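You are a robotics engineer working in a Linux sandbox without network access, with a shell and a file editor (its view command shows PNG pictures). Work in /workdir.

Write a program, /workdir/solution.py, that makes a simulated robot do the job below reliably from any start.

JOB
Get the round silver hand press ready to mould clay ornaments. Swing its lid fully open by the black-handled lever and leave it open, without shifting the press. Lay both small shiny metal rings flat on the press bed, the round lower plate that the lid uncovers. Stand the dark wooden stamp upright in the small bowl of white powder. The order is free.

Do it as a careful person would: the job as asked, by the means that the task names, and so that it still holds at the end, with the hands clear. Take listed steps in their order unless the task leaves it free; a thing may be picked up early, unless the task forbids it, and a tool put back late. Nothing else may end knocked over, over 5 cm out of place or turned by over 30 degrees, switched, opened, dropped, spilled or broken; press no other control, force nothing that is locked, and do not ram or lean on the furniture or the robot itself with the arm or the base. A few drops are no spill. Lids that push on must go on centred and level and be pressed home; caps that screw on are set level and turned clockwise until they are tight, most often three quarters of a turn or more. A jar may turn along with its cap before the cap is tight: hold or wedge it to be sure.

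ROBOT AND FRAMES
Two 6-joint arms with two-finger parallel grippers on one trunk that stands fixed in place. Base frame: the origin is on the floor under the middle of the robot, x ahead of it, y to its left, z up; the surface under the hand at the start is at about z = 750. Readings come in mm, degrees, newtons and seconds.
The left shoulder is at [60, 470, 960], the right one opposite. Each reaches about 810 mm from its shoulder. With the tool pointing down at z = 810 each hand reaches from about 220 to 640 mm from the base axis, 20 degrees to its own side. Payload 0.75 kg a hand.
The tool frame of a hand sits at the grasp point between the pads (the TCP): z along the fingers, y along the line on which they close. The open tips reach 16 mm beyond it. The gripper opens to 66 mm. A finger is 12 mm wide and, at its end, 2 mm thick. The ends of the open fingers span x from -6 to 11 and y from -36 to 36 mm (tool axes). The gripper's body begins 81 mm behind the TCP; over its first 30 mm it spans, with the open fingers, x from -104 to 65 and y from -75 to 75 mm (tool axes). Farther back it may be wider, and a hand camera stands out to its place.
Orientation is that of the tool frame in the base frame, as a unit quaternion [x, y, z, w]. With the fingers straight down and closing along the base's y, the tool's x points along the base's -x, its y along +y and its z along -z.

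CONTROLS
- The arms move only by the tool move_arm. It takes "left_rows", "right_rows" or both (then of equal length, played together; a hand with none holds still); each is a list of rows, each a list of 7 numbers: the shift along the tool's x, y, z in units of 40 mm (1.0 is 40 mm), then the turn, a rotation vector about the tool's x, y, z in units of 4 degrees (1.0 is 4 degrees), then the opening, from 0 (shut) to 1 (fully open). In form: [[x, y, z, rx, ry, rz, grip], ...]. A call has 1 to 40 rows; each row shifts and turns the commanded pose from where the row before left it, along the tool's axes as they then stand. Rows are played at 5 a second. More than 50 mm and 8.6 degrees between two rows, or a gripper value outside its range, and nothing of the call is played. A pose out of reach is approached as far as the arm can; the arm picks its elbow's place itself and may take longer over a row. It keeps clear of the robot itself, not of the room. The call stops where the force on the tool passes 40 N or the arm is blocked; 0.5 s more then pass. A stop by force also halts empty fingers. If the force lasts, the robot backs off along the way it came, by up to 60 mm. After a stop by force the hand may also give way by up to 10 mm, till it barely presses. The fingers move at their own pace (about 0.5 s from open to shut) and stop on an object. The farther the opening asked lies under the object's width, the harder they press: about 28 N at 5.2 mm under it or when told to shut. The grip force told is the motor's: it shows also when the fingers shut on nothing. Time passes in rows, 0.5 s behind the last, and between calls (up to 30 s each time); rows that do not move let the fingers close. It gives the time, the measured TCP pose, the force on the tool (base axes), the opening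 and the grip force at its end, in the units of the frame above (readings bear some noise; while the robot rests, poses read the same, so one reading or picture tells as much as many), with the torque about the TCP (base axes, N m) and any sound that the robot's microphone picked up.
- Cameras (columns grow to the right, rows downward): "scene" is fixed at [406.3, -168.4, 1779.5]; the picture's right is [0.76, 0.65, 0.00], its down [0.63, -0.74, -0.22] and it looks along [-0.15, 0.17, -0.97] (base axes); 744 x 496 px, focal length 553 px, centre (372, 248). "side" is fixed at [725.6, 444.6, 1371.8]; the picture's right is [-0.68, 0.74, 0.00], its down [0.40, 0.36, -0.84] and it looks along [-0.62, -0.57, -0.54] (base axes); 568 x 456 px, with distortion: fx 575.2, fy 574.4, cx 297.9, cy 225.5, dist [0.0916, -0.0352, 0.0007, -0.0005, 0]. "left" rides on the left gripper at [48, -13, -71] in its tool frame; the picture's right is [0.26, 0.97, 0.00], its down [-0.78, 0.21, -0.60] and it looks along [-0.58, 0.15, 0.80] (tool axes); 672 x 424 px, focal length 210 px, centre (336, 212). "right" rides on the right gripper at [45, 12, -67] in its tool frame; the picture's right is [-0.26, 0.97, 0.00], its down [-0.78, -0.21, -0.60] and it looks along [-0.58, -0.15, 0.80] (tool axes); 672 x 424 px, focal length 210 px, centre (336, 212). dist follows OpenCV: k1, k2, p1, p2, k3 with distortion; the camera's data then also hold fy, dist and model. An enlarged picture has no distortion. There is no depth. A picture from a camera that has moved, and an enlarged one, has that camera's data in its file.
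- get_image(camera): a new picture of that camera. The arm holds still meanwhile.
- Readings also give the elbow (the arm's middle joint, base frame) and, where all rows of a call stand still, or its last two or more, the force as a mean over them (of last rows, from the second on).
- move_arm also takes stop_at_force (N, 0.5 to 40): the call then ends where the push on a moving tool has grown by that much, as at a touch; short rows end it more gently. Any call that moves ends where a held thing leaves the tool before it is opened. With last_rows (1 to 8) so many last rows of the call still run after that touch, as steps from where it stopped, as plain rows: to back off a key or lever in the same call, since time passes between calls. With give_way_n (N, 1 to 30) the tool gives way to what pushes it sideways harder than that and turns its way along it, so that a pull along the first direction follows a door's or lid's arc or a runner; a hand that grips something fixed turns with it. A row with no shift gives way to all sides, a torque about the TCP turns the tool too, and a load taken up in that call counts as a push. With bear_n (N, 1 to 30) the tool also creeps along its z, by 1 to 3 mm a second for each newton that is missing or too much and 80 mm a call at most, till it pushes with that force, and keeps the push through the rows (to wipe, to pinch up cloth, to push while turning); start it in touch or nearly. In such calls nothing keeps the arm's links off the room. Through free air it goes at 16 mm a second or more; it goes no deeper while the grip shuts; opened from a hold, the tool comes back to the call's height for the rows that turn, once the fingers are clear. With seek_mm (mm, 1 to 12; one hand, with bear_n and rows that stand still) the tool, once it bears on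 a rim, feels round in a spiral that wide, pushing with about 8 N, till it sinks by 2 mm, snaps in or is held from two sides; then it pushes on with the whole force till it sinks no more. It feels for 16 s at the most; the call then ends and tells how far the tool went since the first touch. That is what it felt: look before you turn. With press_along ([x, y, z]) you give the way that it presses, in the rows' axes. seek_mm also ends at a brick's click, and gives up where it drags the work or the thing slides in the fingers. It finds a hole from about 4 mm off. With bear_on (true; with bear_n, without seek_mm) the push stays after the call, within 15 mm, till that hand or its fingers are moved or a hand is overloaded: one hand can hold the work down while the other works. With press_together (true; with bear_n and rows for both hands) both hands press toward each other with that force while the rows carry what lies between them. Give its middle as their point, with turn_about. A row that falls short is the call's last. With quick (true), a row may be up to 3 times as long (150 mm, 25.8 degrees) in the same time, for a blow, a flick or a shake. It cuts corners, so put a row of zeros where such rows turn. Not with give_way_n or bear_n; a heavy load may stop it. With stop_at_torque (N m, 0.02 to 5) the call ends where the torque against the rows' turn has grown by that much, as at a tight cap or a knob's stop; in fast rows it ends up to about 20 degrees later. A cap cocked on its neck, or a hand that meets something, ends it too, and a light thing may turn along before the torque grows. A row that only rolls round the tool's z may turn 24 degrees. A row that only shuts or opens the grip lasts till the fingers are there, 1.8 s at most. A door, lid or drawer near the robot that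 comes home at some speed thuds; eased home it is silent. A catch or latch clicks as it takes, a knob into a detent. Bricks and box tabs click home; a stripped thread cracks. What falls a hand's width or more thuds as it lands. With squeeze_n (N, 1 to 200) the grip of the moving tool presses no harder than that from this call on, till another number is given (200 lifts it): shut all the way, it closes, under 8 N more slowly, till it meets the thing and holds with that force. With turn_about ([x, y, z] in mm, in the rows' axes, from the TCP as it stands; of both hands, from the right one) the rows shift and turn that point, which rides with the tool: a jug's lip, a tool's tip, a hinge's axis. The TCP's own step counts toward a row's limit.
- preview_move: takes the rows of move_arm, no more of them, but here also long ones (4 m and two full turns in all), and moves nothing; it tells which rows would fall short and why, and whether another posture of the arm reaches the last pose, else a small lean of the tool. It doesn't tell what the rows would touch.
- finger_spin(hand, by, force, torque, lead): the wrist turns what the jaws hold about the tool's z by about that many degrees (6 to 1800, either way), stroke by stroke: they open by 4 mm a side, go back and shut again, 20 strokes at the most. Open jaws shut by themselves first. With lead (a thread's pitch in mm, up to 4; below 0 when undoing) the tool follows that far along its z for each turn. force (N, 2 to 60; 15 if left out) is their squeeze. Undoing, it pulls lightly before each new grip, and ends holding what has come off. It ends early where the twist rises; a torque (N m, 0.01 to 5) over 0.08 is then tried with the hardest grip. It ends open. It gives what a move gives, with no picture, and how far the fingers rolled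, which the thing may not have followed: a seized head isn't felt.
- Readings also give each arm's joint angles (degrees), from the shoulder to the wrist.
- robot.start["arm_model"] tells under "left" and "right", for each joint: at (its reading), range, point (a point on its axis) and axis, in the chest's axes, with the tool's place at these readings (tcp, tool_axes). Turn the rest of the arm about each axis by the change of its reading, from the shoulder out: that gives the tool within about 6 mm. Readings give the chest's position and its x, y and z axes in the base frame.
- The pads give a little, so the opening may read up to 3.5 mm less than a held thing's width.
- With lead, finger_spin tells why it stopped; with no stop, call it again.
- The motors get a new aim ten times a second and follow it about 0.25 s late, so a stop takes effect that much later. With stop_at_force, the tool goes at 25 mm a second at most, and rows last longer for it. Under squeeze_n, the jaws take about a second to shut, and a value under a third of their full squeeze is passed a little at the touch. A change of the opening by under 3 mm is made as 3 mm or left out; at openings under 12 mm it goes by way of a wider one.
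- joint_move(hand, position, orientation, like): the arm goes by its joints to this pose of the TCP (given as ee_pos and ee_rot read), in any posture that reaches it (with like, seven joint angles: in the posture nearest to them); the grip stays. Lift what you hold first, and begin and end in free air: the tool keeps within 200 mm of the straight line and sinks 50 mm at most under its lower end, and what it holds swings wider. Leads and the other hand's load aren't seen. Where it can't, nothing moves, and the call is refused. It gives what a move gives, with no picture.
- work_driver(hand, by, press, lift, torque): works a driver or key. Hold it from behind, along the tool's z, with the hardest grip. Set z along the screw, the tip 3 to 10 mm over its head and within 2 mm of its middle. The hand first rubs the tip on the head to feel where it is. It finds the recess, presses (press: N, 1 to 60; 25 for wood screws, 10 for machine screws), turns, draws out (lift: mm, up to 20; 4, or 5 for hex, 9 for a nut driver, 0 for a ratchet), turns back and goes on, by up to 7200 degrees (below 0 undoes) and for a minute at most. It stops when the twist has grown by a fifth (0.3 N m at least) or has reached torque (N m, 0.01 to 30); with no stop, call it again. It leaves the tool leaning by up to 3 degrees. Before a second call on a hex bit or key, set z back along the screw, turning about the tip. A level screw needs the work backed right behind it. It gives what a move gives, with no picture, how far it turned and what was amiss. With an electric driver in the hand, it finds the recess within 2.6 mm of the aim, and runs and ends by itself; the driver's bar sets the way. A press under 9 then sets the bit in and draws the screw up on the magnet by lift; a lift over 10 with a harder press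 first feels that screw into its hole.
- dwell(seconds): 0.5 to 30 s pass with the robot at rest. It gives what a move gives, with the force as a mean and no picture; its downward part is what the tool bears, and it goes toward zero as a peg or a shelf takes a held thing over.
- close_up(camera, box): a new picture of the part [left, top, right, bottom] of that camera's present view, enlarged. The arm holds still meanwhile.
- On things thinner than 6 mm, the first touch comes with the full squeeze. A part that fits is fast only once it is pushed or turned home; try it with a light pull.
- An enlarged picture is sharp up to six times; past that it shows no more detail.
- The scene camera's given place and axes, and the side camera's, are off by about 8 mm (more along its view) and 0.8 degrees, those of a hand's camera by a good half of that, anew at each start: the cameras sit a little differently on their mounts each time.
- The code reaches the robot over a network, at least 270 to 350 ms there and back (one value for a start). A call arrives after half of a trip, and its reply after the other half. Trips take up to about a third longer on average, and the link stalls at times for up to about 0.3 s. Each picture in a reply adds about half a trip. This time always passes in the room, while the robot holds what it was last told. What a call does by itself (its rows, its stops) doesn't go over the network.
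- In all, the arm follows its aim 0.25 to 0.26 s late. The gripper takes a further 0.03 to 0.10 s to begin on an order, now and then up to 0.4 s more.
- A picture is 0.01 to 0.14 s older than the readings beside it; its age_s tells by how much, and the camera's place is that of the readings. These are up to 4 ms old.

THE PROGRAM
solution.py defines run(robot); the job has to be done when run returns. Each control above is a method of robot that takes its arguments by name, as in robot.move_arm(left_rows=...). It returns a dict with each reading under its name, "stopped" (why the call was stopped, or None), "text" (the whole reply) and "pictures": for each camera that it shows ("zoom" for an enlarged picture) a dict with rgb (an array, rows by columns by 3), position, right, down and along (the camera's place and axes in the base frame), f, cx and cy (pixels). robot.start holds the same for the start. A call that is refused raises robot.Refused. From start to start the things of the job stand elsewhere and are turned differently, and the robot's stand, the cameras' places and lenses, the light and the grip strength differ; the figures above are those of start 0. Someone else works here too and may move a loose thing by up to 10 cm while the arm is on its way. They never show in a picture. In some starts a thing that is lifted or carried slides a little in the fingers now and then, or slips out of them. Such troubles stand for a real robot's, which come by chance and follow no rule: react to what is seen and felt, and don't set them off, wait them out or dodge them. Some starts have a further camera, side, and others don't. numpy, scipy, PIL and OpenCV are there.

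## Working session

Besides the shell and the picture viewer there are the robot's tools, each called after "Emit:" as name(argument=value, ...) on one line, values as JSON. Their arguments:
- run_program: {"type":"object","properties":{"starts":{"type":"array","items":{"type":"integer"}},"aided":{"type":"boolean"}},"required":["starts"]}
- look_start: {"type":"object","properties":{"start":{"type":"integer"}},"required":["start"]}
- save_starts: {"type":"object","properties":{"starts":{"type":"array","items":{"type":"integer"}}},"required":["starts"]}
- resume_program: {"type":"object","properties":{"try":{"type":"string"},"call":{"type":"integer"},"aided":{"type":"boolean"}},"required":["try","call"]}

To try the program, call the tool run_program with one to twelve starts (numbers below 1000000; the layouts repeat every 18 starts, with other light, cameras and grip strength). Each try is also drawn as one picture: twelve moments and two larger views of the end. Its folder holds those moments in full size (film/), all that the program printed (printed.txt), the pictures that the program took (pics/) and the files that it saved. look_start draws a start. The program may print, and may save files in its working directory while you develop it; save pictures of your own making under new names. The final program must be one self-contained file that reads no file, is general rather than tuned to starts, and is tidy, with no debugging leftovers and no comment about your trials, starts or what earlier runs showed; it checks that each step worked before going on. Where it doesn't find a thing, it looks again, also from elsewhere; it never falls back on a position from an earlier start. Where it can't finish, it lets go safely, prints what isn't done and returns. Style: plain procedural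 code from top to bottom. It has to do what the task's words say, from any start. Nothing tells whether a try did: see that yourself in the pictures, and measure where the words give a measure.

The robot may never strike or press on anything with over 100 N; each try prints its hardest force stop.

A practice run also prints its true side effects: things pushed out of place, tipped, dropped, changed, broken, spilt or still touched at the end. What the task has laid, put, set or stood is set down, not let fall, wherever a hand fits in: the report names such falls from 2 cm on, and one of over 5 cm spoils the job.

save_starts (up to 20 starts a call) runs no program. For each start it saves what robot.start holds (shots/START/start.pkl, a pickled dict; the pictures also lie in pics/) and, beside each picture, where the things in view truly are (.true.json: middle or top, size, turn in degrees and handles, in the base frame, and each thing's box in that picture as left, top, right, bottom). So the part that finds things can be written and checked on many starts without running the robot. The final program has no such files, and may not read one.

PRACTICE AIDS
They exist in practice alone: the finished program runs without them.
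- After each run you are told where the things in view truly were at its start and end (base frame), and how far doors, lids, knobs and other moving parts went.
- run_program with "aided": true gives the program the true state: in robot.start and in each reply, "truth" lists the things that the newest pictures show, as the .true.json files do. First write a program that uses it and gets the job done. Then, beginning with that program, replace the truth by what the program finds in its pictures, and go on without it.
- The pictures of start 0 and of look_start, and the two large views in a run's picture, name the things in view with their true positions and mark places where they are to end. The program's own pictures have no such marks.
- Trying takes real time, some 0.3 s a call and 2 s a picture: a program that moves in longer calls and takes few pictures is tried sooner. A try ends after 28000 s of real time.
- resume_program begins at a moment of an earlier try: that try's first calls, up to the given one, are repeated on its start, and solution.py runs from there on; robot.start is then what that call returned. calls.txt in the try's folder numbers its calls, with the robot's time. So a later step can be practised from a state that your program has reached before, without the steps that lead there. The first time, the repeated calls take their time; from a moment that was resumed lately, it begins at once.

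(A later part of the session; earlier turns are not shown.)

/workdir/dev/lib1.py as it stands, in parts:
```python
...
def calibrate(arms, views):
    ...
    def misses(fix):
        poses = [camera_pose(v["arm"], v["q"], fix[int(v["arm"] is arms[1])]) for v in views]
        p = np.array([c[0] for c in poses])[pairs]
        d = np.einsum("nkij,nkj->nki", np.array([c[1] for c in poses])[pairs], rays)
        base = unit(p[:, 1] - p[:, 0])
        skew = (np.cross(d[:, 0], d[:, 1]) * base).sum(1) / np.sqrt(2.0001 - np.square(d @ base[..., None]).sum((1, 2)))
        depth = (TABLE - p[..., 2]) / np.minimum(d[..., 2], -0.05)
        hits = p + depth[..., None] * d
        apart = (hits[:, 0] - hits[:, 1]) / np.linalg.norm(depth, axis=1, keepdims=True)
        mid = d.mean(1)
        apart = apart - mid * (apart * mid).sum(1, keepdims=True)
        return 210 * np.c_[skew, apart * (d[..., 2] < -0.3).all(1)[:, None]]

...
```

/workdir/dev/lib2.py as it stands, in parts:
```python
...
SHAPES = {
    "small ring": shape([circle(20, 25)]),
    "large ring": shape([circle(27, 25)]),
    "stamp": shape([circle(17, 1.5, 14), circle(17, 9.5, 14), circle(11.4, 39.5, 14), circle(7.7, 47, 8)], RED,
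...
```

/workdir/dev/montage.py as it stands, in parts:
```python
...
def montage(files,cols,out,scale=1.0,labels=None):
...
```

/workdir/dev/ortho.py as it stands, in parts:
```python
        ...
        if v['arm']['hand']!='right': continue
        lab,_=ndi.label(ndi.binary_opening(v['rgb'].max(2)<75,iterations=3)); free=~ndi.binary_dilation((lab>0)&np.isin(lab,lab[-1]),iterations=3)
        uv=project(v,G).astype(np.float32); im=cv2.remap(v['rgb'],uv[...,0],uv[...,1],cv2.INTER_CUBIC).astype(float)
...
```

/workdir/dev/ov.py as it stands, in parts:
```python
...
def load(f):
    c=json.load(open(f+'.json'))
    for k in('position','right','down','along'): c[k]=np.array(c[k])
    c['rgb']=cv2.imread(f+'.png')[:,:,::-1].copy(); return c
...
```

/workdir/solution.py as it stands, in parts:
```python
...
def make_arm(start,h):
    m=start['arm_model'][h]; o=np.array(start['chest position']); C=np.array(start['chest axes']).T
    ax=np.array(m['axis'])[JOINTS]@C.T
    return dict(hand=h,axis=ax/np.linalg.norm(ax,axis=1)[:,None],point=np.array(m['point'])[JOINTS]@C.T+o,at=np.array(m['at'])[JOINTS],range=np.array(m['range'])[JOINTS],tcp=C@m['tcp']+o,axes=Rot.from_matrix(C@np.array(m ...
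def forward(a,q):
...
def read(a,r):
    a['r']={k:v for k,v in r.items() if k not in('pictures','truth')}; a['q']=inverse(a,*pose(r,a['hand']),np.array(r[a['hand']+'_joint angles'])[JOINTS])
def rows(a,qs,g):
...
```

View /workdir/dev/m1.png

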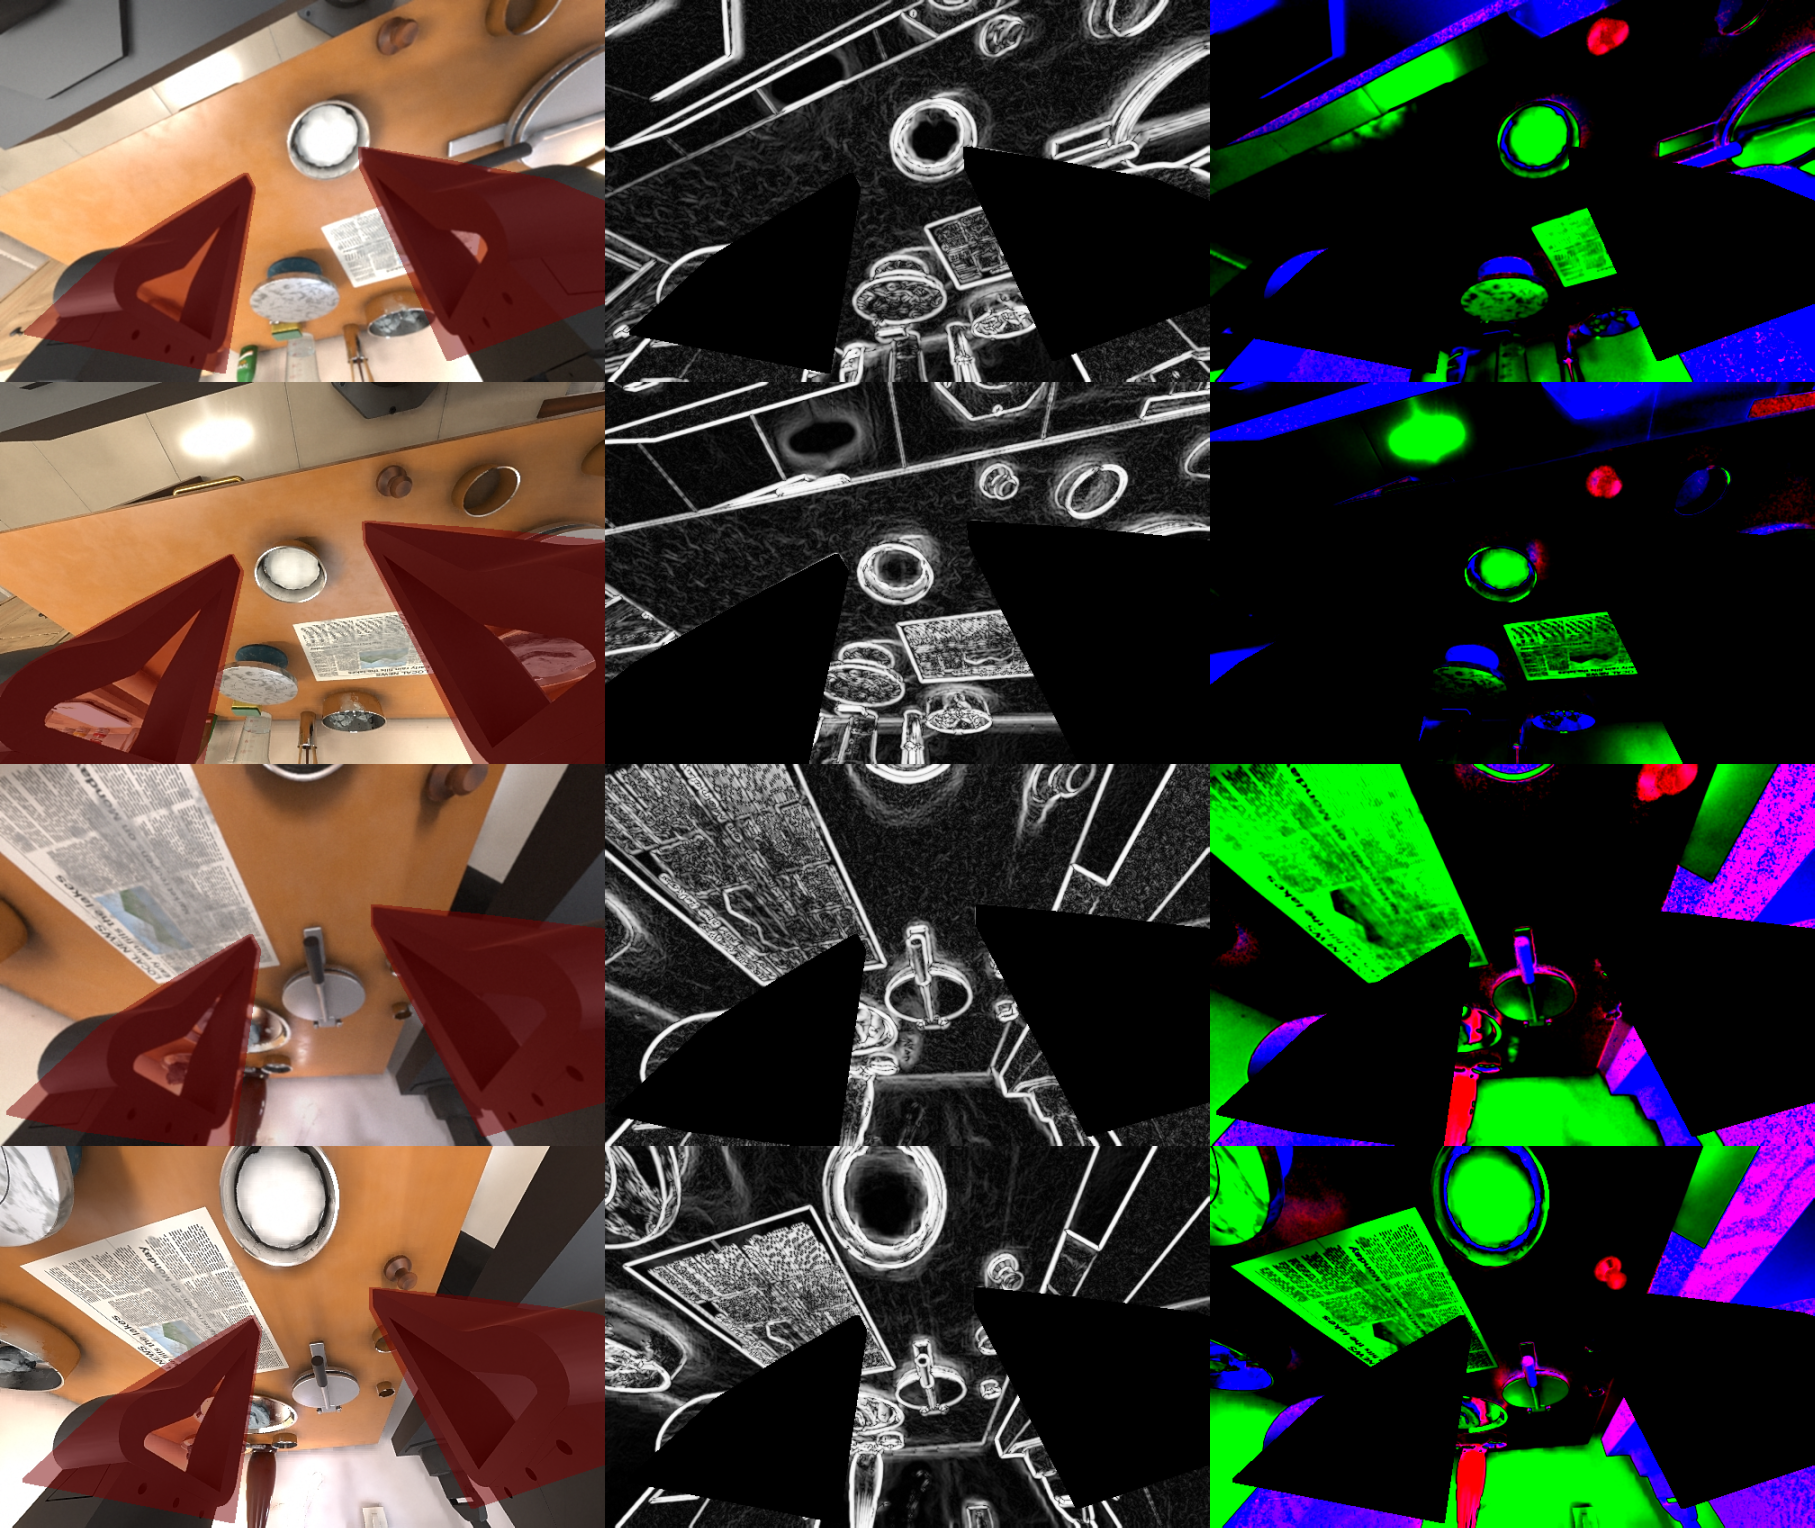

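```bash
cd /workdir; cat > dev/main.py <<'E'
"""Get the hand press ready: stamp into the powder, lid open, both rings on the bed.

Each arm first calibrates its joint offsets and camera mount from its own pictures. Things are found by
scoring simple shape models in those pictures. Lengths are in mm and angles in degrees. The pose of a thing
is [x, y, z, rotation vector], taken at the middle of its foot (for the lid: at the middle of its hinge).
"""
import itertools

import cv2
import numpy as np
from scipy import ndimage as ndi
from scipy.spatial.transform import Rotation as Rot

X, Y, Z = np.eye(3)
TABLE = 750.0
AREA = ((150, -540), (580, 300))
BED_HEIGHT, BOWL_FLOOR = 21.0, 4.0
HINGE = np.array([0.0, 95.0, 34.0])
HANDLE_GRIP = np.array([0.0, -220.0, 26.5])
LID_STOP = 105.0
JOINTS = [0, 1, 3, 4, 5, 6]
FRICTION = np.array([0.17, 0.55, 0.45, 0.25, 0.3, 0.2])
OPEN = 66.0
FAST, SLOW, CREEP = 40.0, 14.0, 7.0
RED, WHITE, BLACK = 3, 4, 5

# Hand poses as x, y, z, heading, tilt.
PARK = {"left": (330, 380, 1080, -15, 0), "right": (330, -500, 1080, 0, 0)}
TOUR = {"left": [(270, 200, 950, 0, 0), (400, 260, 930, -95, 10), (380, 60, 950, -60, 10), (380, 150, 930, 45, 15),
                 (255, 30, 950, -10, 5), (310, 20, 910, -25, 28)],
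        "right": [(255, 30, 940, 20, 10), (380, -60, 950, 60, 10), (400, -280, 930, 95, 10), (290, -80, 880, 35, 10),
                  (260, -150, 950, 0, 0), (380, -150, 930, -45, 15), (300, -260, 900, -10, 28), (270, -330, 950, 0, 0)]}

# Height and width at which each loose thing is gripped, and the radius of its foot.
LOOSE = {"stamp": (38.0, 22.8, 17.0), "large ring": (15.0, 56.0, 28.0), "small ring": (15.0, 42.0, 21.0)}


class Trouble(Exception):
    """A step went wrong in a way that calls for a new look."""


# ---------------------------------------------------------------- geometry

def rot(v):
    return cv2.Rodrigues(np.radians(np.asarray(v, float)))[0]


def turn_of(R):
    return Rot.from_matrix(R).as_rotvec(degrees=True)


def length(v):
    return np.linalg.norm(v, axis=-1)


def unit(v):
    return v / np.maximum(length(v), 1e-9)[..., None]


def frame(heading, tilt):
    """Tool axes with the fingers down, leaning by tilt toward the heading."""
    return rot(heading * Z) @ rot(-tilt * Y) @ np.diag([-1.0, 1.0, -1.0])


def placed(points, pose):
    return pose[:3] + points @ rot(pose[3:]).T


def lid_pose(press, angle):
    return np.r_[placed(HINGE, press), turn_of(rot(press[3:]) @ rot(-angle * X))]


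def circle(radius, height, n=32, y=0.0):
    """Points on a level circle, each with its tangent."""
    a = np.linspace(0, 2 * np.pi, n, endpoint=False)
    e = np.stack([np.cos(a), np.sin(a), 0 * a], 1)
    return np.stack([radius * e + [0, y, height], np.cross(Z, e)], 1)


def stretch(a, b, n):
    """Points on a straight edge, each with its tangent."""
    return np.stack([np.linspace(a, b, n), np.tile(unit(np.subtract(b, a)), (n, 1))], 1)


def shape(edges, bulk=(), colour=None, skin=()):
    """Edges to be seen, points that the hand must miss, and points that show the thing's colour."""
    edges = np.vstack(edges)
    return {"edges": edges.astype(np.float32), "bulk": np.vstack([edges, *bulk])[:, 0], "colour": colour,
            "skin": np.array(skin, np.float32)}


SHAPES = {
    "small ring": shape([circle(20, 25)]),
    "large ring": shape([circle(27, 25)]),
    "stamp": shape([circle(17, 1.5, 14), circle(17, 9.5, 14), circle(11.4, 39.5, 14), circle(7.7, 47, 8)], (), RED,
                   np.vstack([circle(r, z, 7)[:, 0] for r, z in ((15, 3), (15, 9), (6, 23), (10, 39))])),
    "bowl": shape([circle(52.5, 37)], (), WHITE, np.vstack([circle(r, 14, 8)[:, 0] for r in (12, 27)])),
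    "disc": shape([circle(81.4, 34, 40)]),
    "press": shape([circle(81.4, 20, 48), *[stretch([x, -92, 15], [x, -155, 15], 8) for x in (-14, 14)]],
                   [circle(28, 52, 12, 95)]),
    "lid": shape([circle(81.4, 0, 48, -95)], [circle(45, 2, 16, -95), stretch([0, 0, 20], [0, -275, 40], 20)], BLACK,
                 [[9 * np.cos(a), y, 27 + 9 * np.sin(a)] for y in (-208, -230, -251, -272) for a in np.arange(8) * np.pi / 4]),
}


# ---------------------------------------------------------------- arms

def forward(arm, q):
    """Tool position, tool axes and Jacobian at joint angles q."""
    M, t, axes, points = np.eye(3), np.zeros(3), [], []
    for axis, point, angle in zip(arm["axis"], arm["point"], q - arm["at"]):
        axes.append(M @ axis)
        points.append(M @ point + t)
        R = rot(axis * angle)
        M, t = M @ R, t + M @ (point - R @ point)
    p = M @ arm["tcp"] + t
    return p, M @ arm["axes"], np.hstack([np.radians(np.cross(axes, p - np.array(points))), axes]).T


def inverse(arm, p, R, q):
    q = np.array(q, float)
    for _ in range(30):
        p0, R0, J = forward(arm, q)
        e = np.r_[p - p0, turn_of(R @ R0.T)]
        if abs(e).max() < 0.01:
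            return q
        d = np.linalg.solve(J.T @ J + 1e-4 * np.eye(6), J.T @ e)
        q += d / max(1, abs(d).max() / 20)
    return None


def solve(arm, poses, q):
    """Joint readings at which the tool truly takes these poses, or None if one is out of reach."""
    path, offset = [], arm["fix"][:6]
    for p, R in poses:
        q = inverse(arm, p, R, q + offset)
        if q is None:
            return None
        q = q - offset
        path.append(q)
    return np.array(path)


def comfort(arm, poses):
    """How far these poses keep the arm from its joint limits, a straight elbow and a straight wrist."""
    path = solve(arm, poses, np.array([50.0, 30, 80, 0, 50, 0]))
    if path is None:
        return -99.0
    low, high = arm["range"].T
    return min((path - low).min(), (high - path).min(), (path[:, 2].min() - 15) / 3, (path[:, 4].min() - 8) / 2)


def clearance(poses, opening, points):
    """Least distance between the gripper, at these poses, and these points."""
    g = opening / 2
    boxes = [([-25, -75, -111], [25, 75, -81]), ([-104, -30, -125], [0, 30, -81]), ([25, -35, -111], [65, 35, -68])]
    for x0, x1, thick, z0, z1 in ((-7, 9, 5, 8, 17), (-11, 11, 10, -3, 8), (-15, 13, 15, -14, -3), (-30, 19, 30, -81, -14)):
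        boxes += [([x0, g, z0], [x1, g + thick, z1]), ([x0, -g - thick, z0], [x1, -g, z1])]
    low, high = np.swapaxes(boxes, 0, 1)
    local = np.vstack([(points - p) @ R for p, R in poses])[:, None]
    return length(local - np.clip(local, low, high)).min()


def take_readings(arm, reply):
    hand = arm["hand"]
    q = np.array(reply[hand + "_joint angles"])[JOINTS]
    exact = inverse(arm, np.array(reply[hand + "_ee_pos"]), Rot.from_quat(reply[hand + "_ee_rot"]).as_matrix(), q)
    arm["q"], arm["opening"] = q if exact is None else exact, reply[hand + "_opening"]


def make_arm(start, hand):
    model, picture = start["arm_model"][hand], start["pictures"][hand]
    origin, C = np.array(start["chest position"]), np.array(start["chest axes"]).T
    p, R = np.array(start[hand + "_ee_pos"]), Rot.from_quat(start[hand + "_ee_rot"]).as_matrix()
    look_axes = R.T @ np.array([picture["right"], picture["down"], picture["along"]]).T
    arm = {"hand": hand, "axis": unit(np.array(model["axis"])[JOINTS] @ C.T),
           "point": np.array(model["point"])[JOINTS] @ C.T + origin, "at": np.array(model["at"])[JOINTS],
           "range": np.array(model["range"])[JOINTS], "tcp": C @ model["tcp"] + origin,
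           "axes": Rot.from_matrix(C @ np.array(model["tool_axes"]).T).as_matrix(),
           "lens": R.T @ (picture["position"] - p), "look": Rot.from_matrix(look_axes).as_matrix(),
           "fix": np.zeros(12), "way": np.zeros(6), "bias": np.zeros(6), "grip": OPEN}
    take_readings(arm, start)
    arm["aim"] = arm["q"]
    return arm


def tool(arm):
    """Where the tool truly is."""
    return forward(arm, arm["q"] + arm["fix"][:6])[:2]


def lag(arm, q):
    """How far each joint trails its aim in its present direction; the shoulder trails most when it lifts."""
    friction = FRICTION.copy()
    if arm["way"][1] < 0:
        friction[1] = max(friction[1], 0.27 * abs(forward(arm, q)[2][2, 1]) - 0.7)
    return friction * arm["way"]


def follow(robot, arm, poses, learn=0.6):
    """Take the tool through these poses, one a row, aiming ahead by the joints' lag."""
    path = solve(arm, poses, arm["q"])
    if path is None or (path < arm["range"][:, 0] + 1).any() or (path > arm["range"][:, 1] - 1).any():
        raise Trouble("the %s arm cannot reach that far" % arm["hand"])
    rows, passed = [], arm["q"].copy()
    for q in path:
        moving = abs(q - passed) > 0.1
        arm["way"][moving], passed[moving] = np.sign(q - passed)[moving], q[moving]
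        aim = np.clip(q + lag(arm, q) + arm["bias"], arm["range"][:, 0] + 0.5, arm["range"][:, 1] - 0.5)
        (p0, R0, _), (p1, R1, _) = forward(arm, arm["aim"]), forward(arm, aim)
        n = int(max(length(p1 - p0) / 49, length(turn_of(R0.T @ R1)) / 8.5)) + 1
        turn = turn_of(R0.T @ R1) / n
        rows += [[*((R0 @ rot(k * turn)).T @ (p1 - p0) / n / 40), *(turn / 4), arm["grip"] / OPEN] for k in range(n)]
        arm["aim"] = aim
    for k in range(0, len(rows), 40):
        reply = robot.move_arm(**{arm["hand"] + "_rows": np.array(rows[k:k + 40]).tolist()})
        take_readings(arm, reply)
        if reply["stopped"]:
            arm["aim"], arm["way"], arm["bias"] = arm["q"], np.zeros(6), np.zeros(6)
            raise Trouble("the %s arm was stopped: %s" % (arm["hand"], reply["stopped"]))
    arm["bias"] += learn * np.clip(path[-1] - arm["q"], -1, 1)


def eased(n):
    n = max(2, int(np.ceil(n * np.pi / 2)))
    return (1 - np.cos(np.pi * np.arange(1, n + 1) / n)) / 2


def move(robot, arm, p, R, pace=FAST, within=None):
    """Go straight to a pose at up to pace mm a row; with within, trim until the tool is that near."""
    for _ in range(4):
        p0, R0 = tool(arm)
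        turn = turn_of(R0.T @ R)
        steps = eased(max(length(p - p0) / pace, length(turn) / min(7.5, pace / 3)))
        follow(robot, arm, [(p0 + t * (p - p0), R0 @ rot(t * turn)) for t in steps], 0.2 if pace == FAST else 0.6)
        miss, pace = length(tool(arm)[0] - p), CREEP
        if within is None or miss < within:
            break
    return miss


def visit(robot, arm, station):
    move(robot, arm, np.array(station[:3], float), frame(*station[3:]))


def rise(robot, arm, height):
    p, R = tool(arm)
    if p[2] < height - 10:
        move(robot, arm, np.r_[p[:2], height], R, 2 * SLOW)


def set_grip(robot, arm, opening, squeeze=200):
    arm["grip"] = min(opening, OPEN)
    rows = [[0, 0, 0, 0, 0, 0, arm["grip"] / OPEN]] * 4
    take_readings(arm, robot.move_arm(**{arm["hand"] + "_rows": rows}, squeeze_n=squeeze))


# ---------------------------------------------------------------- cameras

def camera_pose(arm, q, fix):
    p, R, _ = forward(arm, q + fix[:6])
    return p + R @ (arm["lens"] + fix[6:9]), R @ rot(fix[9:]) @ arm["look"]


def make_view(arm, picture):
    p, R = camera_pose(arm, arm["q"], arm["fix"])
    return {"arm": arm, "q": arm["q"], "opening": arm["opening"], "p": p, "R": R, "f": picture["f"],
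            "c": np.array([picture["cx"], picture["cy"]]) - 0.5, "rgb": picture["rgb"]}


def look(robot, arm):
    return make_view(arm, robot.get_image(camera=arm["hand"])["pictures"][arm["hand"]])


def project(view, points):
    d = (points - view["p"]) @ view["R"]
    return view["c"] + view["f"] * d[..., :2] / np.maximum(d[..., 2:], 1.0)


def search(score, mean, spread, first, rounds):
    """Maximise score by sampling around the best tries so far."""
    rng, cov = np.random.default_rng(0), np.diag(np.square(spread)).astype(float)
    for k in range(rounds):
        tries = rng.multivariate_normal(mean, cov, 400 if k else first)
        values = score(tries)
        best = tries[np.argsort(-values)[:25]]
        mean, cov = best.mean(0), np.atleast_2d(np.cov(best.T)) * 1.6
    return best[0], values.max()


def fit_lens(arm, views):
    """Shift of a hand camera on its mount, from the outline of the open fingers."""
    bright = np.mean([np.minimum(v["rgb"].max(2), 130) for v in views], 0)
    view = dict(views[0], p=arm["lens"], R=arm["look"])
    outline = np.array([[13, 47.4, -13], [6.8, 34.6, 17], [6.8, 33.85, 17], [-3.15, 33.5, 16.3], [-19.4, 38, -29]])
    points, normals = [], []
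    for side, (k, n) in itertools.product((-1, 1), ((0, 20), (2, 14), (3, 24))):
        a, b = outline[k:k + 2] * [1, side, 1]
        t = side * unit(project(view, a) - project(view, b))
        points += list(np.linspace(a, b, n + 4)[2:-2])
        normals += [[t[1], -t[0]]] * n

    def contrast(shifts):
        uv, across = project(view, points - shifts[:, None]), 1.3 * blur * np.array(normals)
        outer, inner = [ndi.map_coordinates(image, (uv + d).T[::-1], order=1, mode="nearest") for d in (across, -across)]
        return (outer - inner).mean(0)

    shift = np.zeros(3)
    for blur, spread in ((2.0, [7, 6, 9]), (0.7, [1, 1, 1.5])):
        image = ndi.gaussian_filter(bright, blur)
        shift, _ = search(contrast, shift, spread, 3000, 9)
    return shift


def free_pixels(view):
    """The part of a hand camera's picture that the fingers leave free."""
    arm, mask = view["arm"], np.zeros(view["rgb"].shape[:2], np.uint8)
    lens = dict(view, p=arm["lens"] + arm["fix"][6:9], R=rot(arm["fix"][9:]) @ arm["look"])
    finger = np.array([[7, 0.5, 17], [7, 2, 17], [-3.5, 0.3, 17], [-20, 4.5, -29], [-30, 6, -62], [-30, 8, -100],
                       [13, 15, -13], [16, 19, -22], [19, 30, -42], [19, 40, -62], [0, 45, -85]])
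    for side in (-1, 1):
        corners = project(lens, (finger + view["opening"] / 2 * Y) * [1, side, 1])
        cv2.fillConvexPoly(mask, cv2.convexHull(corners.astype(np.int32)), 1)
    return cv2.dilate(mask, np.ones((5, 5), np.uint8)) == 0


def matched_rays(views):
    """Pairs of views that share a feature, and the feature's ray in each of the two."""
    sift = cv2.SIFT_create(2500, contrastThreshold=0.01, enable_precise_upscale=True)
    earlier, pairs, rays = [], [], []
    for i, view in enumerate(views):
        free = ndi.binary_erosion(free_pixels(view), iterations=4).astype(np.uint8)
        spots, codes = sift.detectAndCompute(cv2.cvtColor(view["rgb"], cv2.COLOR_RGB2GRAY), free)
        if len(spots) < 2:
            continue
        ray = unit(np.c_[(np.array([s.pt for s in spots]) - view["c"]) / view["f"], np.ones(len(spots))])
        codes = np.sqrt(codes / codes.sum(1, keepdims=True))
        for j, ray_j, codes_j in earlier:
            gap = 1 - codes @ codes_j.T
            k, two = gap.argmin(1), np.partition(gap, 1, axis=1)
            sure = (gap.argmin(0)[k] == np.arange(len(k))) & (two[:, 0] < 0.7 * two[:, 1])
            pairs += [(i, j)] * sure.sum()
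            rays.append(np.stack([ray[sure], ray_j[k[sure]]], 1))
        earlier.append((i, ray, codes))
    return np.array(pairs), np.vstack(rays)


def calibrate(arms, views):
    """Fit each arm's fix (6 joint offsets, camera shift, camera turn) so that matched rays meet.

    Returns the number of matches that agree, for the arm that has fewer.
    """
    owner = np.array([int(v["arm"] is arms[1]) for v in views])
    prior, spread = np.zeros((2, 12)), np.tile([1, 1, 1, 4, 4, 4, 0.25, 0.25, 0.25, 0.4, 0.4, 0.4], 2)
    for k, arm in enumerate(arms):
        prior[k, 6:9] = arm["fix"][6:9] = fit_lens(arm, [v for v in views if v["arm"] is arm])
    pairs, rays = matched_rays(views)

    def misses(fix):
        """In pixels: how far two rays pass each other, and how far apart they hit the table."""
        poses = [camera_pose(v["arm"], v["q"], fix[k]) for v, k in zip(views, owner)]
        p = np.array([pose[0] for pose in poses])[pairs]
        d = np.einsum("nkij,nkj->nki", np.array([pose[1] for pose in poses])[pairs], rays)
        base = unit(p[:, 1] - p[:, 0])
        skew = (np.cross(d[:, 0], d[:, 1]) * base).sum(1) / np.sqrt(2.0001 - np.square(d @ base[..., None]).sum((1, 2)))
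        depth = (TABLE - p[..., 2]) / np.minimum(d[..., 2], -0.05)
        hits, mid = p + depth[..., None] * d, d.mean(1)
        apart = (hits[:, 0] - hits[:, 1]) / length(depth)[:, None]
        apart -= mid * (apart * mid).sum(1, keepdims=True)
        return views[0]["f"] * np.c_[skew, apart * (d[..., 2] < -0.3).all(1)[:, None]]

    fix = prior.copy()
    for scale in np.r_[np.geomspace(15, 0.7, 14), [0.7] * 6]:
        e = misses(fix)
        J = np.stack([(misses(fix + 0.01 * step.reshape(2, 12)) - e).ravel() / 0.01 for step in np.eye(24)], 1)
        size = np.c_[e[:, 0], np.tile(length(e[:, 1:])[:, None], 3)]
        w = ((scale + size ** 2 / scale) ** -2 * ([1] + [scale < 3] * 3)).ravel()
        H = J.T @ (J * w[:, None]) + np.diag(spread ** -2.0)
        fix -= np.linalg.solve(H, J.T @ (w * e.ravel()) + (fix - prior).ravel() / spread ** 2).reshape(2, 12)
    for arm, row in zip(arms, fix):
        arm["fix"] = row
    for view in views:
        view["p"], view["R"] = camera_pose(view["arm"], view["q"], view["arm"]["fix"])
        view.pop("maps", None)
    return np.bincount(owner[pairs[abs(e[:, 0]) < 1]].ravel(), minlength=2).min()


# ---------------------------------------------------------------- finding things

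def ramp(value, zero, one):
    return np.clip((value - zero) / (one - zero), 0, 1)


def cue_maps(view):
    """A sharp and a soft stack of maps: free, edge direction (two), dark red, white, black."""
    if "maps" not in view:
        rgb, free = cv2.GaussianBlur(view["rgb"].astype(np.float32), (0, 0), 0.7), free_pixels(view)
        r, g, b = np.moveaxis(rgb, 2, 0)
        hue, light, warm = (g - b) / np.maximum(r - b, 1), rgb.mean(2), (r - b) / (r + 10)
        wood = free & (warm > 0.37) & (r > 90)
        wood_hue, wood_light = (np.median(hue[wood]), np.median(light[wood])) if wood.sum() > 2000 else (0.44, 120)
        red = ramp(wood_hue - hue, 0.03, 0.12) * ramp(light / wood_light, 1.05, 0.8) * ramp(warm, 0.1, 0.25)
        white = ramp(b / wood_light, 1.1, 1.6) * ramp(warm, 0.3, 0.15)
        black = ramp(light / wood_light, 0.85, 0.55) * ramp(warm, 0.5, 0.3)
        gy, gx = np.gradient(np.log(rgb + 25), axis=(0, 1))
        view["maps"] = []
        for blur in (0.6, 1.4):
            a, c, t = [cv2.GaussianBlur(m.sum(2), (0, 0), blur) for m in (gx * gx - gy * gy, 2 * gx * gy, gx * gx + gy * gy)]
            t = np.sqrt(t * (t + 0.012)) + 1e-6
            maps = np.stack([free, a / t, c / t, red, white, black], 2) * free[..., None]
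            view["maps"].append(np.pad(maps.astype(np.float32), ((1, 1), (1, 1), (0, 0))))
    return view["maps"]


def cues_at(view, soft, points):
    maps = cue_maps(view)[soft]
    uv = view["c"].astype(np.float32) + 1.5 + view["f"] * points[..., :2] / np.maximum(points[..., 2:], 1)
    return maps[np.clip(uv[..., 1], 0, maps.shape[0] - 1).astype(int), np.clip(uv[..., 0], 0, maps.shape[1] - 1).astype(int)]


def likeness(views, name, poses, soft=False):
    """From 0 to 1: how well the views show the thing at each of these poses."""
    model, poses = SHAPES[name], np.atleast_2d(poses)
    turns = np.swapaxes(Rot.from_rotvec(poses[:, 3:], degrees=True).as_matrix(), 1, 2)
    edge, edge_seen, colour, colour_seen = np.zeros((4, len(poses)))
    for view in views:
        origin = (poses[:, :3] - view["p"]) @ view["R"]
        near = length(origin) < 560
        R, origin = (turns[near] @ view["R"]).astype(np.float32), origin[near, None].astype(np.float32)
        p, t = origin + model["edges"][:, 0] @ R, model["edges"][:, 1] @ R
        tx, ty = np.moveaxis(t[..., :2] * p[..., 2:] - p[..., :2] * t[..., 2:], 2, 0)
        cue = cues_at(view, soft, p)
        edge[near] += ((cue[..., 1] * (ty * ty - tx * tx) - cue[..., 2] * 2 * tx * ty) / (tx * tx + ty * ty + 1e-6)).mean(1)
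        edge_seen[near] += cue[..., 0].mean(1)
        if model["colour"]:
            cue = cues_at(view, soft, origin + model["skin"] @ R)
            colour[near] += cue[..., model["colour"]].mean(1)
            colour_seen[near] += cue[..., 0].mean(1)
    least = 0.55 + 0.1 * len(views)
    edge = np.maximum(edge, 0) / np.maximum(edge_seen, least)
    return np.sqrt(edge * colour / np.maximum(colour_seen, least)) if model["colour"] else edge


def refine(score, pose, spread):
    """Improve a pose along the axes that have a spread; returns the pose and its score."""
    free = np.flatnonzero(spread)
    basis = np.eye(6)[free]
    step, value = search(lambda s: score(pose + s @ basis), np.zeros(len(free)), np.array(spread)[free],
                         300 * len(free), 3 + len(free))
    return pose + step @ basis, value


def scan(views, name, low, high, height=TABLE):
    """Best upright pose of a thing on a level patch, and its score."""
    grid = np.stack(np.meshgrid(*[np.arange(a, b + 1, 3.0) for a, b in zip(low, high)], height, 0, 0, 0), -1).reshape(-1, 6)
    values, found = likeness(views, name, grid, True), []
    for _ in range(3):
        best = grid[values.argmax()]
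        values[length(grid - best) < 10] = -1
        found.append(refine(lambda poses: likeness(views, name, poses), best, [2, 2, 0, 0, 0, 0]))
    return max(found, key=lambda f: f[1])


def scan_near(views, name, pose, reach):
    return scan(views, name, pose[:2] - reach, pose[:2] + reach, pose[2])


def lid_poses(presses, angle):
    turns = Rot.from_rotvec(presses[:, 3:], degrees=True)
    return np.c_[presses[:, :3] + turns.apply(HINGE), (turns * Rot.from_rotvec(-angle * X, degrees=True)).as_rotvec(degrees=True)]


def find_shut_press(views):
    """The round lid gives the middle of the press, the black handle the way it is turned."""
    def score(presses):
        return likeness(views, "lid", lid_poses(presses, 0))
    disc, _ = scan(views, "disc", *AREA)
    presses = disc + np.outer(np.arange(-180, 180), np.eye(6)[5])
    return refine(score, presses[score(presses).argmax()], [2, 2, 0, 0, 0, 1])


# ---------------------------------------------------------------- the lid

def clutter(things, *without):
    return np.vstack([placed(SHAPES[name]["bulk"], pose) for name, pose in things.items() if name not in without])


def handle_pose(press, angle, roll, lean):
    """Tool pose that pinches the handle: rolled about it, and leaning along it, which the pads let change."""
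    lid = lid_pose(press, angle)
    R = rot(lid[3:]) @ rot(-roll * Y) @ frame(-90, lean)
    return placed(HANDLE_GRIP, lid) + 4 * R[:, 2], R


def swing(press, angles, roll, lean):
    return [handle_pose(press, a, roll, lean + (-65 - lean) * a / LID_STOP) for a in angles]


def open_lid(robot, arm, things, press):
    def merit(grip):
        return min(comfort(arm, swing(press, np.linspace(0, LID_STOP, 6), *grip)), 10) - 0.05 * grip[0] - 0.15 * grip[1]
    grip = max(itertools.product((15, 25, 35, 45), (15, 22, 29, 35)), key=merit)
    p, R = swing(press, [0], *grip)[0]
    note("lid grip", grip, merit(grip))
    move(robot, arm, p - 40 * R[:, 2] + 45 * Z, R)
    move(robot, arm, p - 40 * R[:, 2], R, SLOW, 2)
    view = look(robot, arm)
    set_grip(robot, arm, 46)
    miss = move(robot, arm, p, R, CREEP, 1.5)
    view = look(robot, arm)
    set_grip(robot, arm, 0)
    note("handle", miss, arm["opening"])
    marks = np.linspace(0, LID_STOP - 1, 9)
    for a, b in zip(marks, marks[1:]):
        poses = swing(press, a + (b - a) * eased(7), *grip)
        follow(robot, arm, poses)
        view = look(robot, arm)
        note("swing", b, tool(arm)[0] - poses[-1][0], arm["opening"])
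    set_grip(robot, arm, OPEN)
    p, R = tool(arm)
    move(robot, arm, p - 90 * R[:, 2], R, SLOW)
    view = look(robot, arm)
    move(robot, arm, p + [-90, 60, 100], frame(-20, 0))
    view = look(robot, arm)
    things["lid"] = lid_pose(press, LID_STOP)
    visit(robot, arm, PARK["left"])
    view = look(robot, arm)


# ---------------------------------------------------------------- loose things

def bearing(arm, p):
    d = p[:2] - arm["point"][0, :2]
    return np.degrees(np.arctan2(d[1], d[0]))


def above(p, R):
    """Where the hand waits over a grip: clear of the things, with the grip in the camera's view."""
    return p + np.r_[-30 * R[:2, 2], max(TABLE + 76 - p[2], 45)]


def best_heading(arm, p, tilt, opening, points):
    """Merit and tool axes of the grip at p that best combines reach and room."""
    options = []
    for turn in (0, -15, 15, -30, 30, -45, 45, -65, 65):
        R = frame(bearing(arm, p) + turn, tilt)
        poses = [(p, R), (above(p, R), R)]
        options.append((min(comfort(arm, poses), 10) + min(clearance(poses, opening, points), 16) - abs(turn) / 25, R))
    return max(options, key=lambda option: option[0])


def goal_of(arm, things, name):
    if name == "stamp":
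        return things["bowl"][:3] + BOWL_FLOOR * Z
    away = rot(bearing(arm, things["press"]) * Z)[:, 0]
    return things["press"][:3] + BED_HEIGHT * Z + (27 if name == "large ring" else -35) * away


def pick(robot, arm, things, name):
    height, width, _ = LOOSE[name]
    opening, points = min(width + 20, OPEN), clutter(things, name)
    spots = [things[name][:3] + height * Z, goal_of(arm, things, name) + height * Z]
    tilt = max((12, 22, 30, 38), key=lambda t: sum(best_heading(arm, p, t, opening, points)[0] for p in spots) - t / 15)
    merit, R = best_heading(arm, spots[0], tilt, opening, points)
    note(name, "tilt", tilt, "merit", merit)
    move(robot, arm, above(spots[0], R) + 35 * Z, R)
    set_grip(robot, arm, opening)
    move(robot, arm, above(spots[0], R), R, SLOW, 2)
    pose, value = scan_near([look(robot, arm)], name, things[name], 20)
    note(name, "seen", pose - things[name], value)
    things[name] = pose
    p = pose[:3] + height * Z
    move(robot, arm, above(p, R) - 12 * Z, R, CREEP, 1.5)
    miss = move(robot, arm, p, R, CREEP, 3)
    note(name, "miss", tool(arm)[0] - p)
    set_grip(robot, arm, 0, 15)
    note(name, "opening", arm["opening"])
    return tilt


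def put(robot, arm, things, name, tilt):
    height, width, radius = LOOSE[name]
    points = clutter(things, name)
    goal = goal_of(arm, things, name)
    p, R = tool(arm)
    foot = (things[name][:3] - p) @ R
    merit, R1 = best_heading(arm, goal + height * Z, tilt, width + 12, points)
    level = TABLE + (47 if name == "stamp" else 38)
    move(robot, arm, np.r_[p[:2], level + height], R, CREEP, 3)
    view = look(robot, arm)
    move(robot, arm, np.r_[goal[:2], level] - R1 @ foot, R1, SLOW, 2)
    view = look(robot, arm)
    p, R = tool(arm)
    held, value = refine(lambda poses: likeness([view], name, poses), np.r_[p + R @ foot, 0, 0, 0], [3, 3, 3, 4, 4, 0])
    note(name, "held", held - np.r_[p + R @ foot, 0, 0, 0], value, merit)
    miss = move(robot, arm, goal - R1 @ foot - Z, R1, CREEP)
    note(name, "down", tool(arm)[0] - (goal - R1 @ foot))
    view = look(robot, arm)
    set_grip(robot, arm, width + 14)
    p, R = tool(arm)
    move(robot, arm, above(p, R), R, CREEP)
    set_grip(robot, arm, OPEN)
    things[name], value = scan_near([look(robot, arm)], name, np.r_[goal, 0, 0, 0], 20)
    note(name, "set", things[name][:3] - goal, value)
    rise(robot, arm, 880)


def run(robot):
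    left, right = arms = [make_arm(robot.start, hand) for hand in ("left", "right")]
    views = [make_view(arm, robot.start["pictures"][arm["hand"]]) for arm in arms]
    visit(robot, right, PARK["right"])
    for arm in arms:
        for station in TOUR[arm["hand"]]:
            visit(robot, arm, station)
            views.append(look(robot, arm))
        if arm is left:
            visit(robot, arm, PARK["left"])
    note("matches", calibrate(arms, views), left["fix"], right["fix"])
    things = {}
    mine = [v for v in views if v["arm"] is right]
    for name in ("bowl", *LOOSE):
        things[name], value = scan(mine, name, *AREA)
        note(name, things[name], value)
    things["press"], value = find_shut_press(mine)
    things["lid"] = lid_pose(things["press"], 0)
    press, value2 = find_shut_press([v for v in views if v["arm"] is left])
    note("press", things["press"], value, press, value2)
    put(robot, right, things, "stamp", pick(robot, right, things, "stamp"))
    visit(robot, right, PARK["right"])
    open_lid(robot, left, things, press)
    visit(robot, right, (*(things["press"][:2] - [110, 120]), 920, 45, 15))
    look(robot, right)
    for name in ("large ring", "small ring"):
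        put(robot, right, things, name, pick(robot, right, things, name))
    visit(robot, right, (*(things["press"][:2] - [110, 120]), 920, 45, 15))
    look(robot, right)
    visit(robot, right, PARK["right"])
E
cat > dev/hook.py <<'E'


import pickle, traceback
np.set_printoptions(precision=1, suppress=True, linewidth=200)
LOG, _look, _run, NOTES = [], look, run, []


def note(*a):
    NOTES.append(" ".join(("%.2f" % x) if isinstance(x, float) else str(x) for x in a))


def look(robot, arm):
    r = robot.get_image(camera=arm["hand"])
    v = make_view(arm, r["pictures"][arm["hand"]])
    LOG.append((v, {t["name"]: t for t in r.get("truth", [])}, tool(arm)))
    T = LOG[-1][1]
    note("  pic", len(LOG) - 1, arm["hand"], *([T["press lid"]["now"]] if "press lid" in T else []), *([T["press bed"]["top"], T["press bed"]["yaw"]] if "press bed" in T else []))
    return v


def run(robot):
    try:
        _run(robot)
    except Exception:
        note(traceback.format_exc()); print(traceback.format_exc()[-400:])
    for v, _, _ in LOG:
        v.pop("maps", None)
    pickle.dump(LOG, open("log.pkl", "wb"))
    open("notes.txt", "w").write("\n".join(NOTES) + "\n")
E
cat dev/main.py dev/hook.py > solution.py; python3 - <<'E'
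import pickle,time
exec(open('/workdir/solution.py').read())
S=pickle.load(open('/workdir/shots/0/start.pkl','rb'))
print(handle_pose(np.array([410,0,750,0,0,0.]),0,35,30)[1].round(2)*100)
ALL=pickle.load(open('/workdir/dev/ALL.pkl','rb'))
for st,V in ALL.items():
    for v in V: v['opening']=66
    for h in('left','right'): print(st,h,*find_shut_press([v for v in V if v['arm']['hand']==h]))
import sys; sys.path.insert(0,'/workdir/dev'); from montage import montage
ims=[]
for st in(0,3):
  for v in ALL[st][3],ALL[st][12]:
    im=v['rgb'][...,::-1].copy(); im[...,2][~free_pixels(v)]|=128; ims.append(im)
montage(ims,2,'/workdir/dev/m1.png',.7)
E
```

```text
[[ 29.  82.  50.]
 [ 87.   0. -50.]
 [-41.  57. -71.]]
0 left [417.1  41.3 750.    0.    0.    0.2] 0.7518124515895767
0 right [416.3  42.5 750.    0.    0.    0.4] 0.7550750222001258
3 left [458.2  -9.6 750.    0.    0.    1.4] 0.6817424357865921
3 right [456.8 -10.5 750.    0.    0.    1. ] 0.7586189085001511
5 left [414.1  -8.7 750.    0.    0.    0.1] 0.7109255685504142
5 right [413.4  -7.8 750.    0.    0.    0.5] 0.7618395138822309
8 left [414.1  89.6 750.    0.    0.    0.5] 0.7562470548786346
8 right [415.1  89.  750.    0.    0.    0. ] 0.7815557928865301
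10 left [456.6  91.1 750.    0.    0.    0.6] 0.7330850855402824
10 right [454.9  90.5 750.    0.    0.    0.8] 0.779563553996336
17 left [468.7 -12.6 750.    0.    0.   -0.7] 0.5934451713687602
17 right [467.4 -13.8 750.    0.    0.    0.5] 0.8156055022411115
```

View /workdir/dev/m1.png

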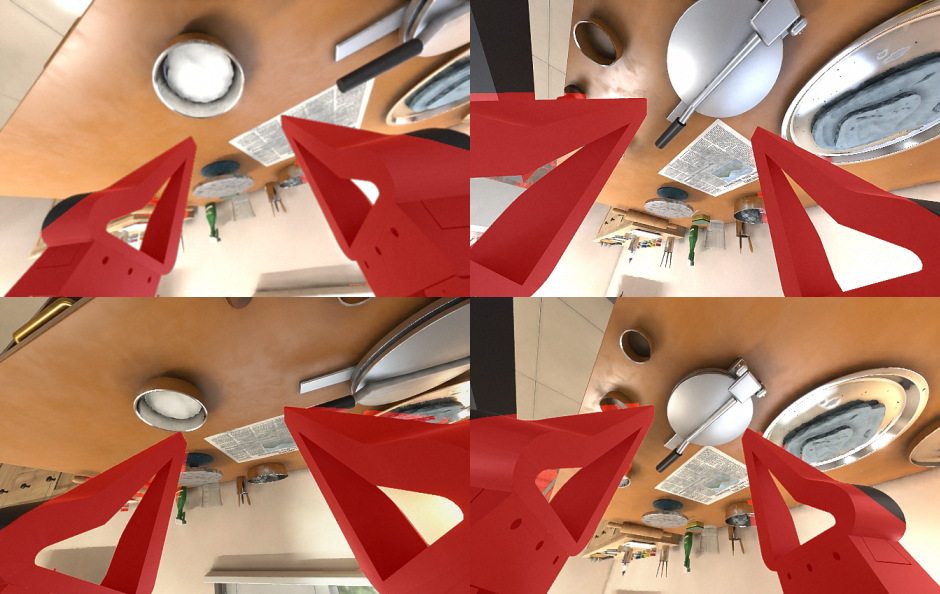

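```bash
cd /workdir; sed -i 's/\[19, 40, -62\], \[0, 45, -85\]/[26, 40, -52], [0, 45, -85]/' dev/main.py; cat dev/main.py dev/hook.py > solution.py
```

```text
(no output)
```

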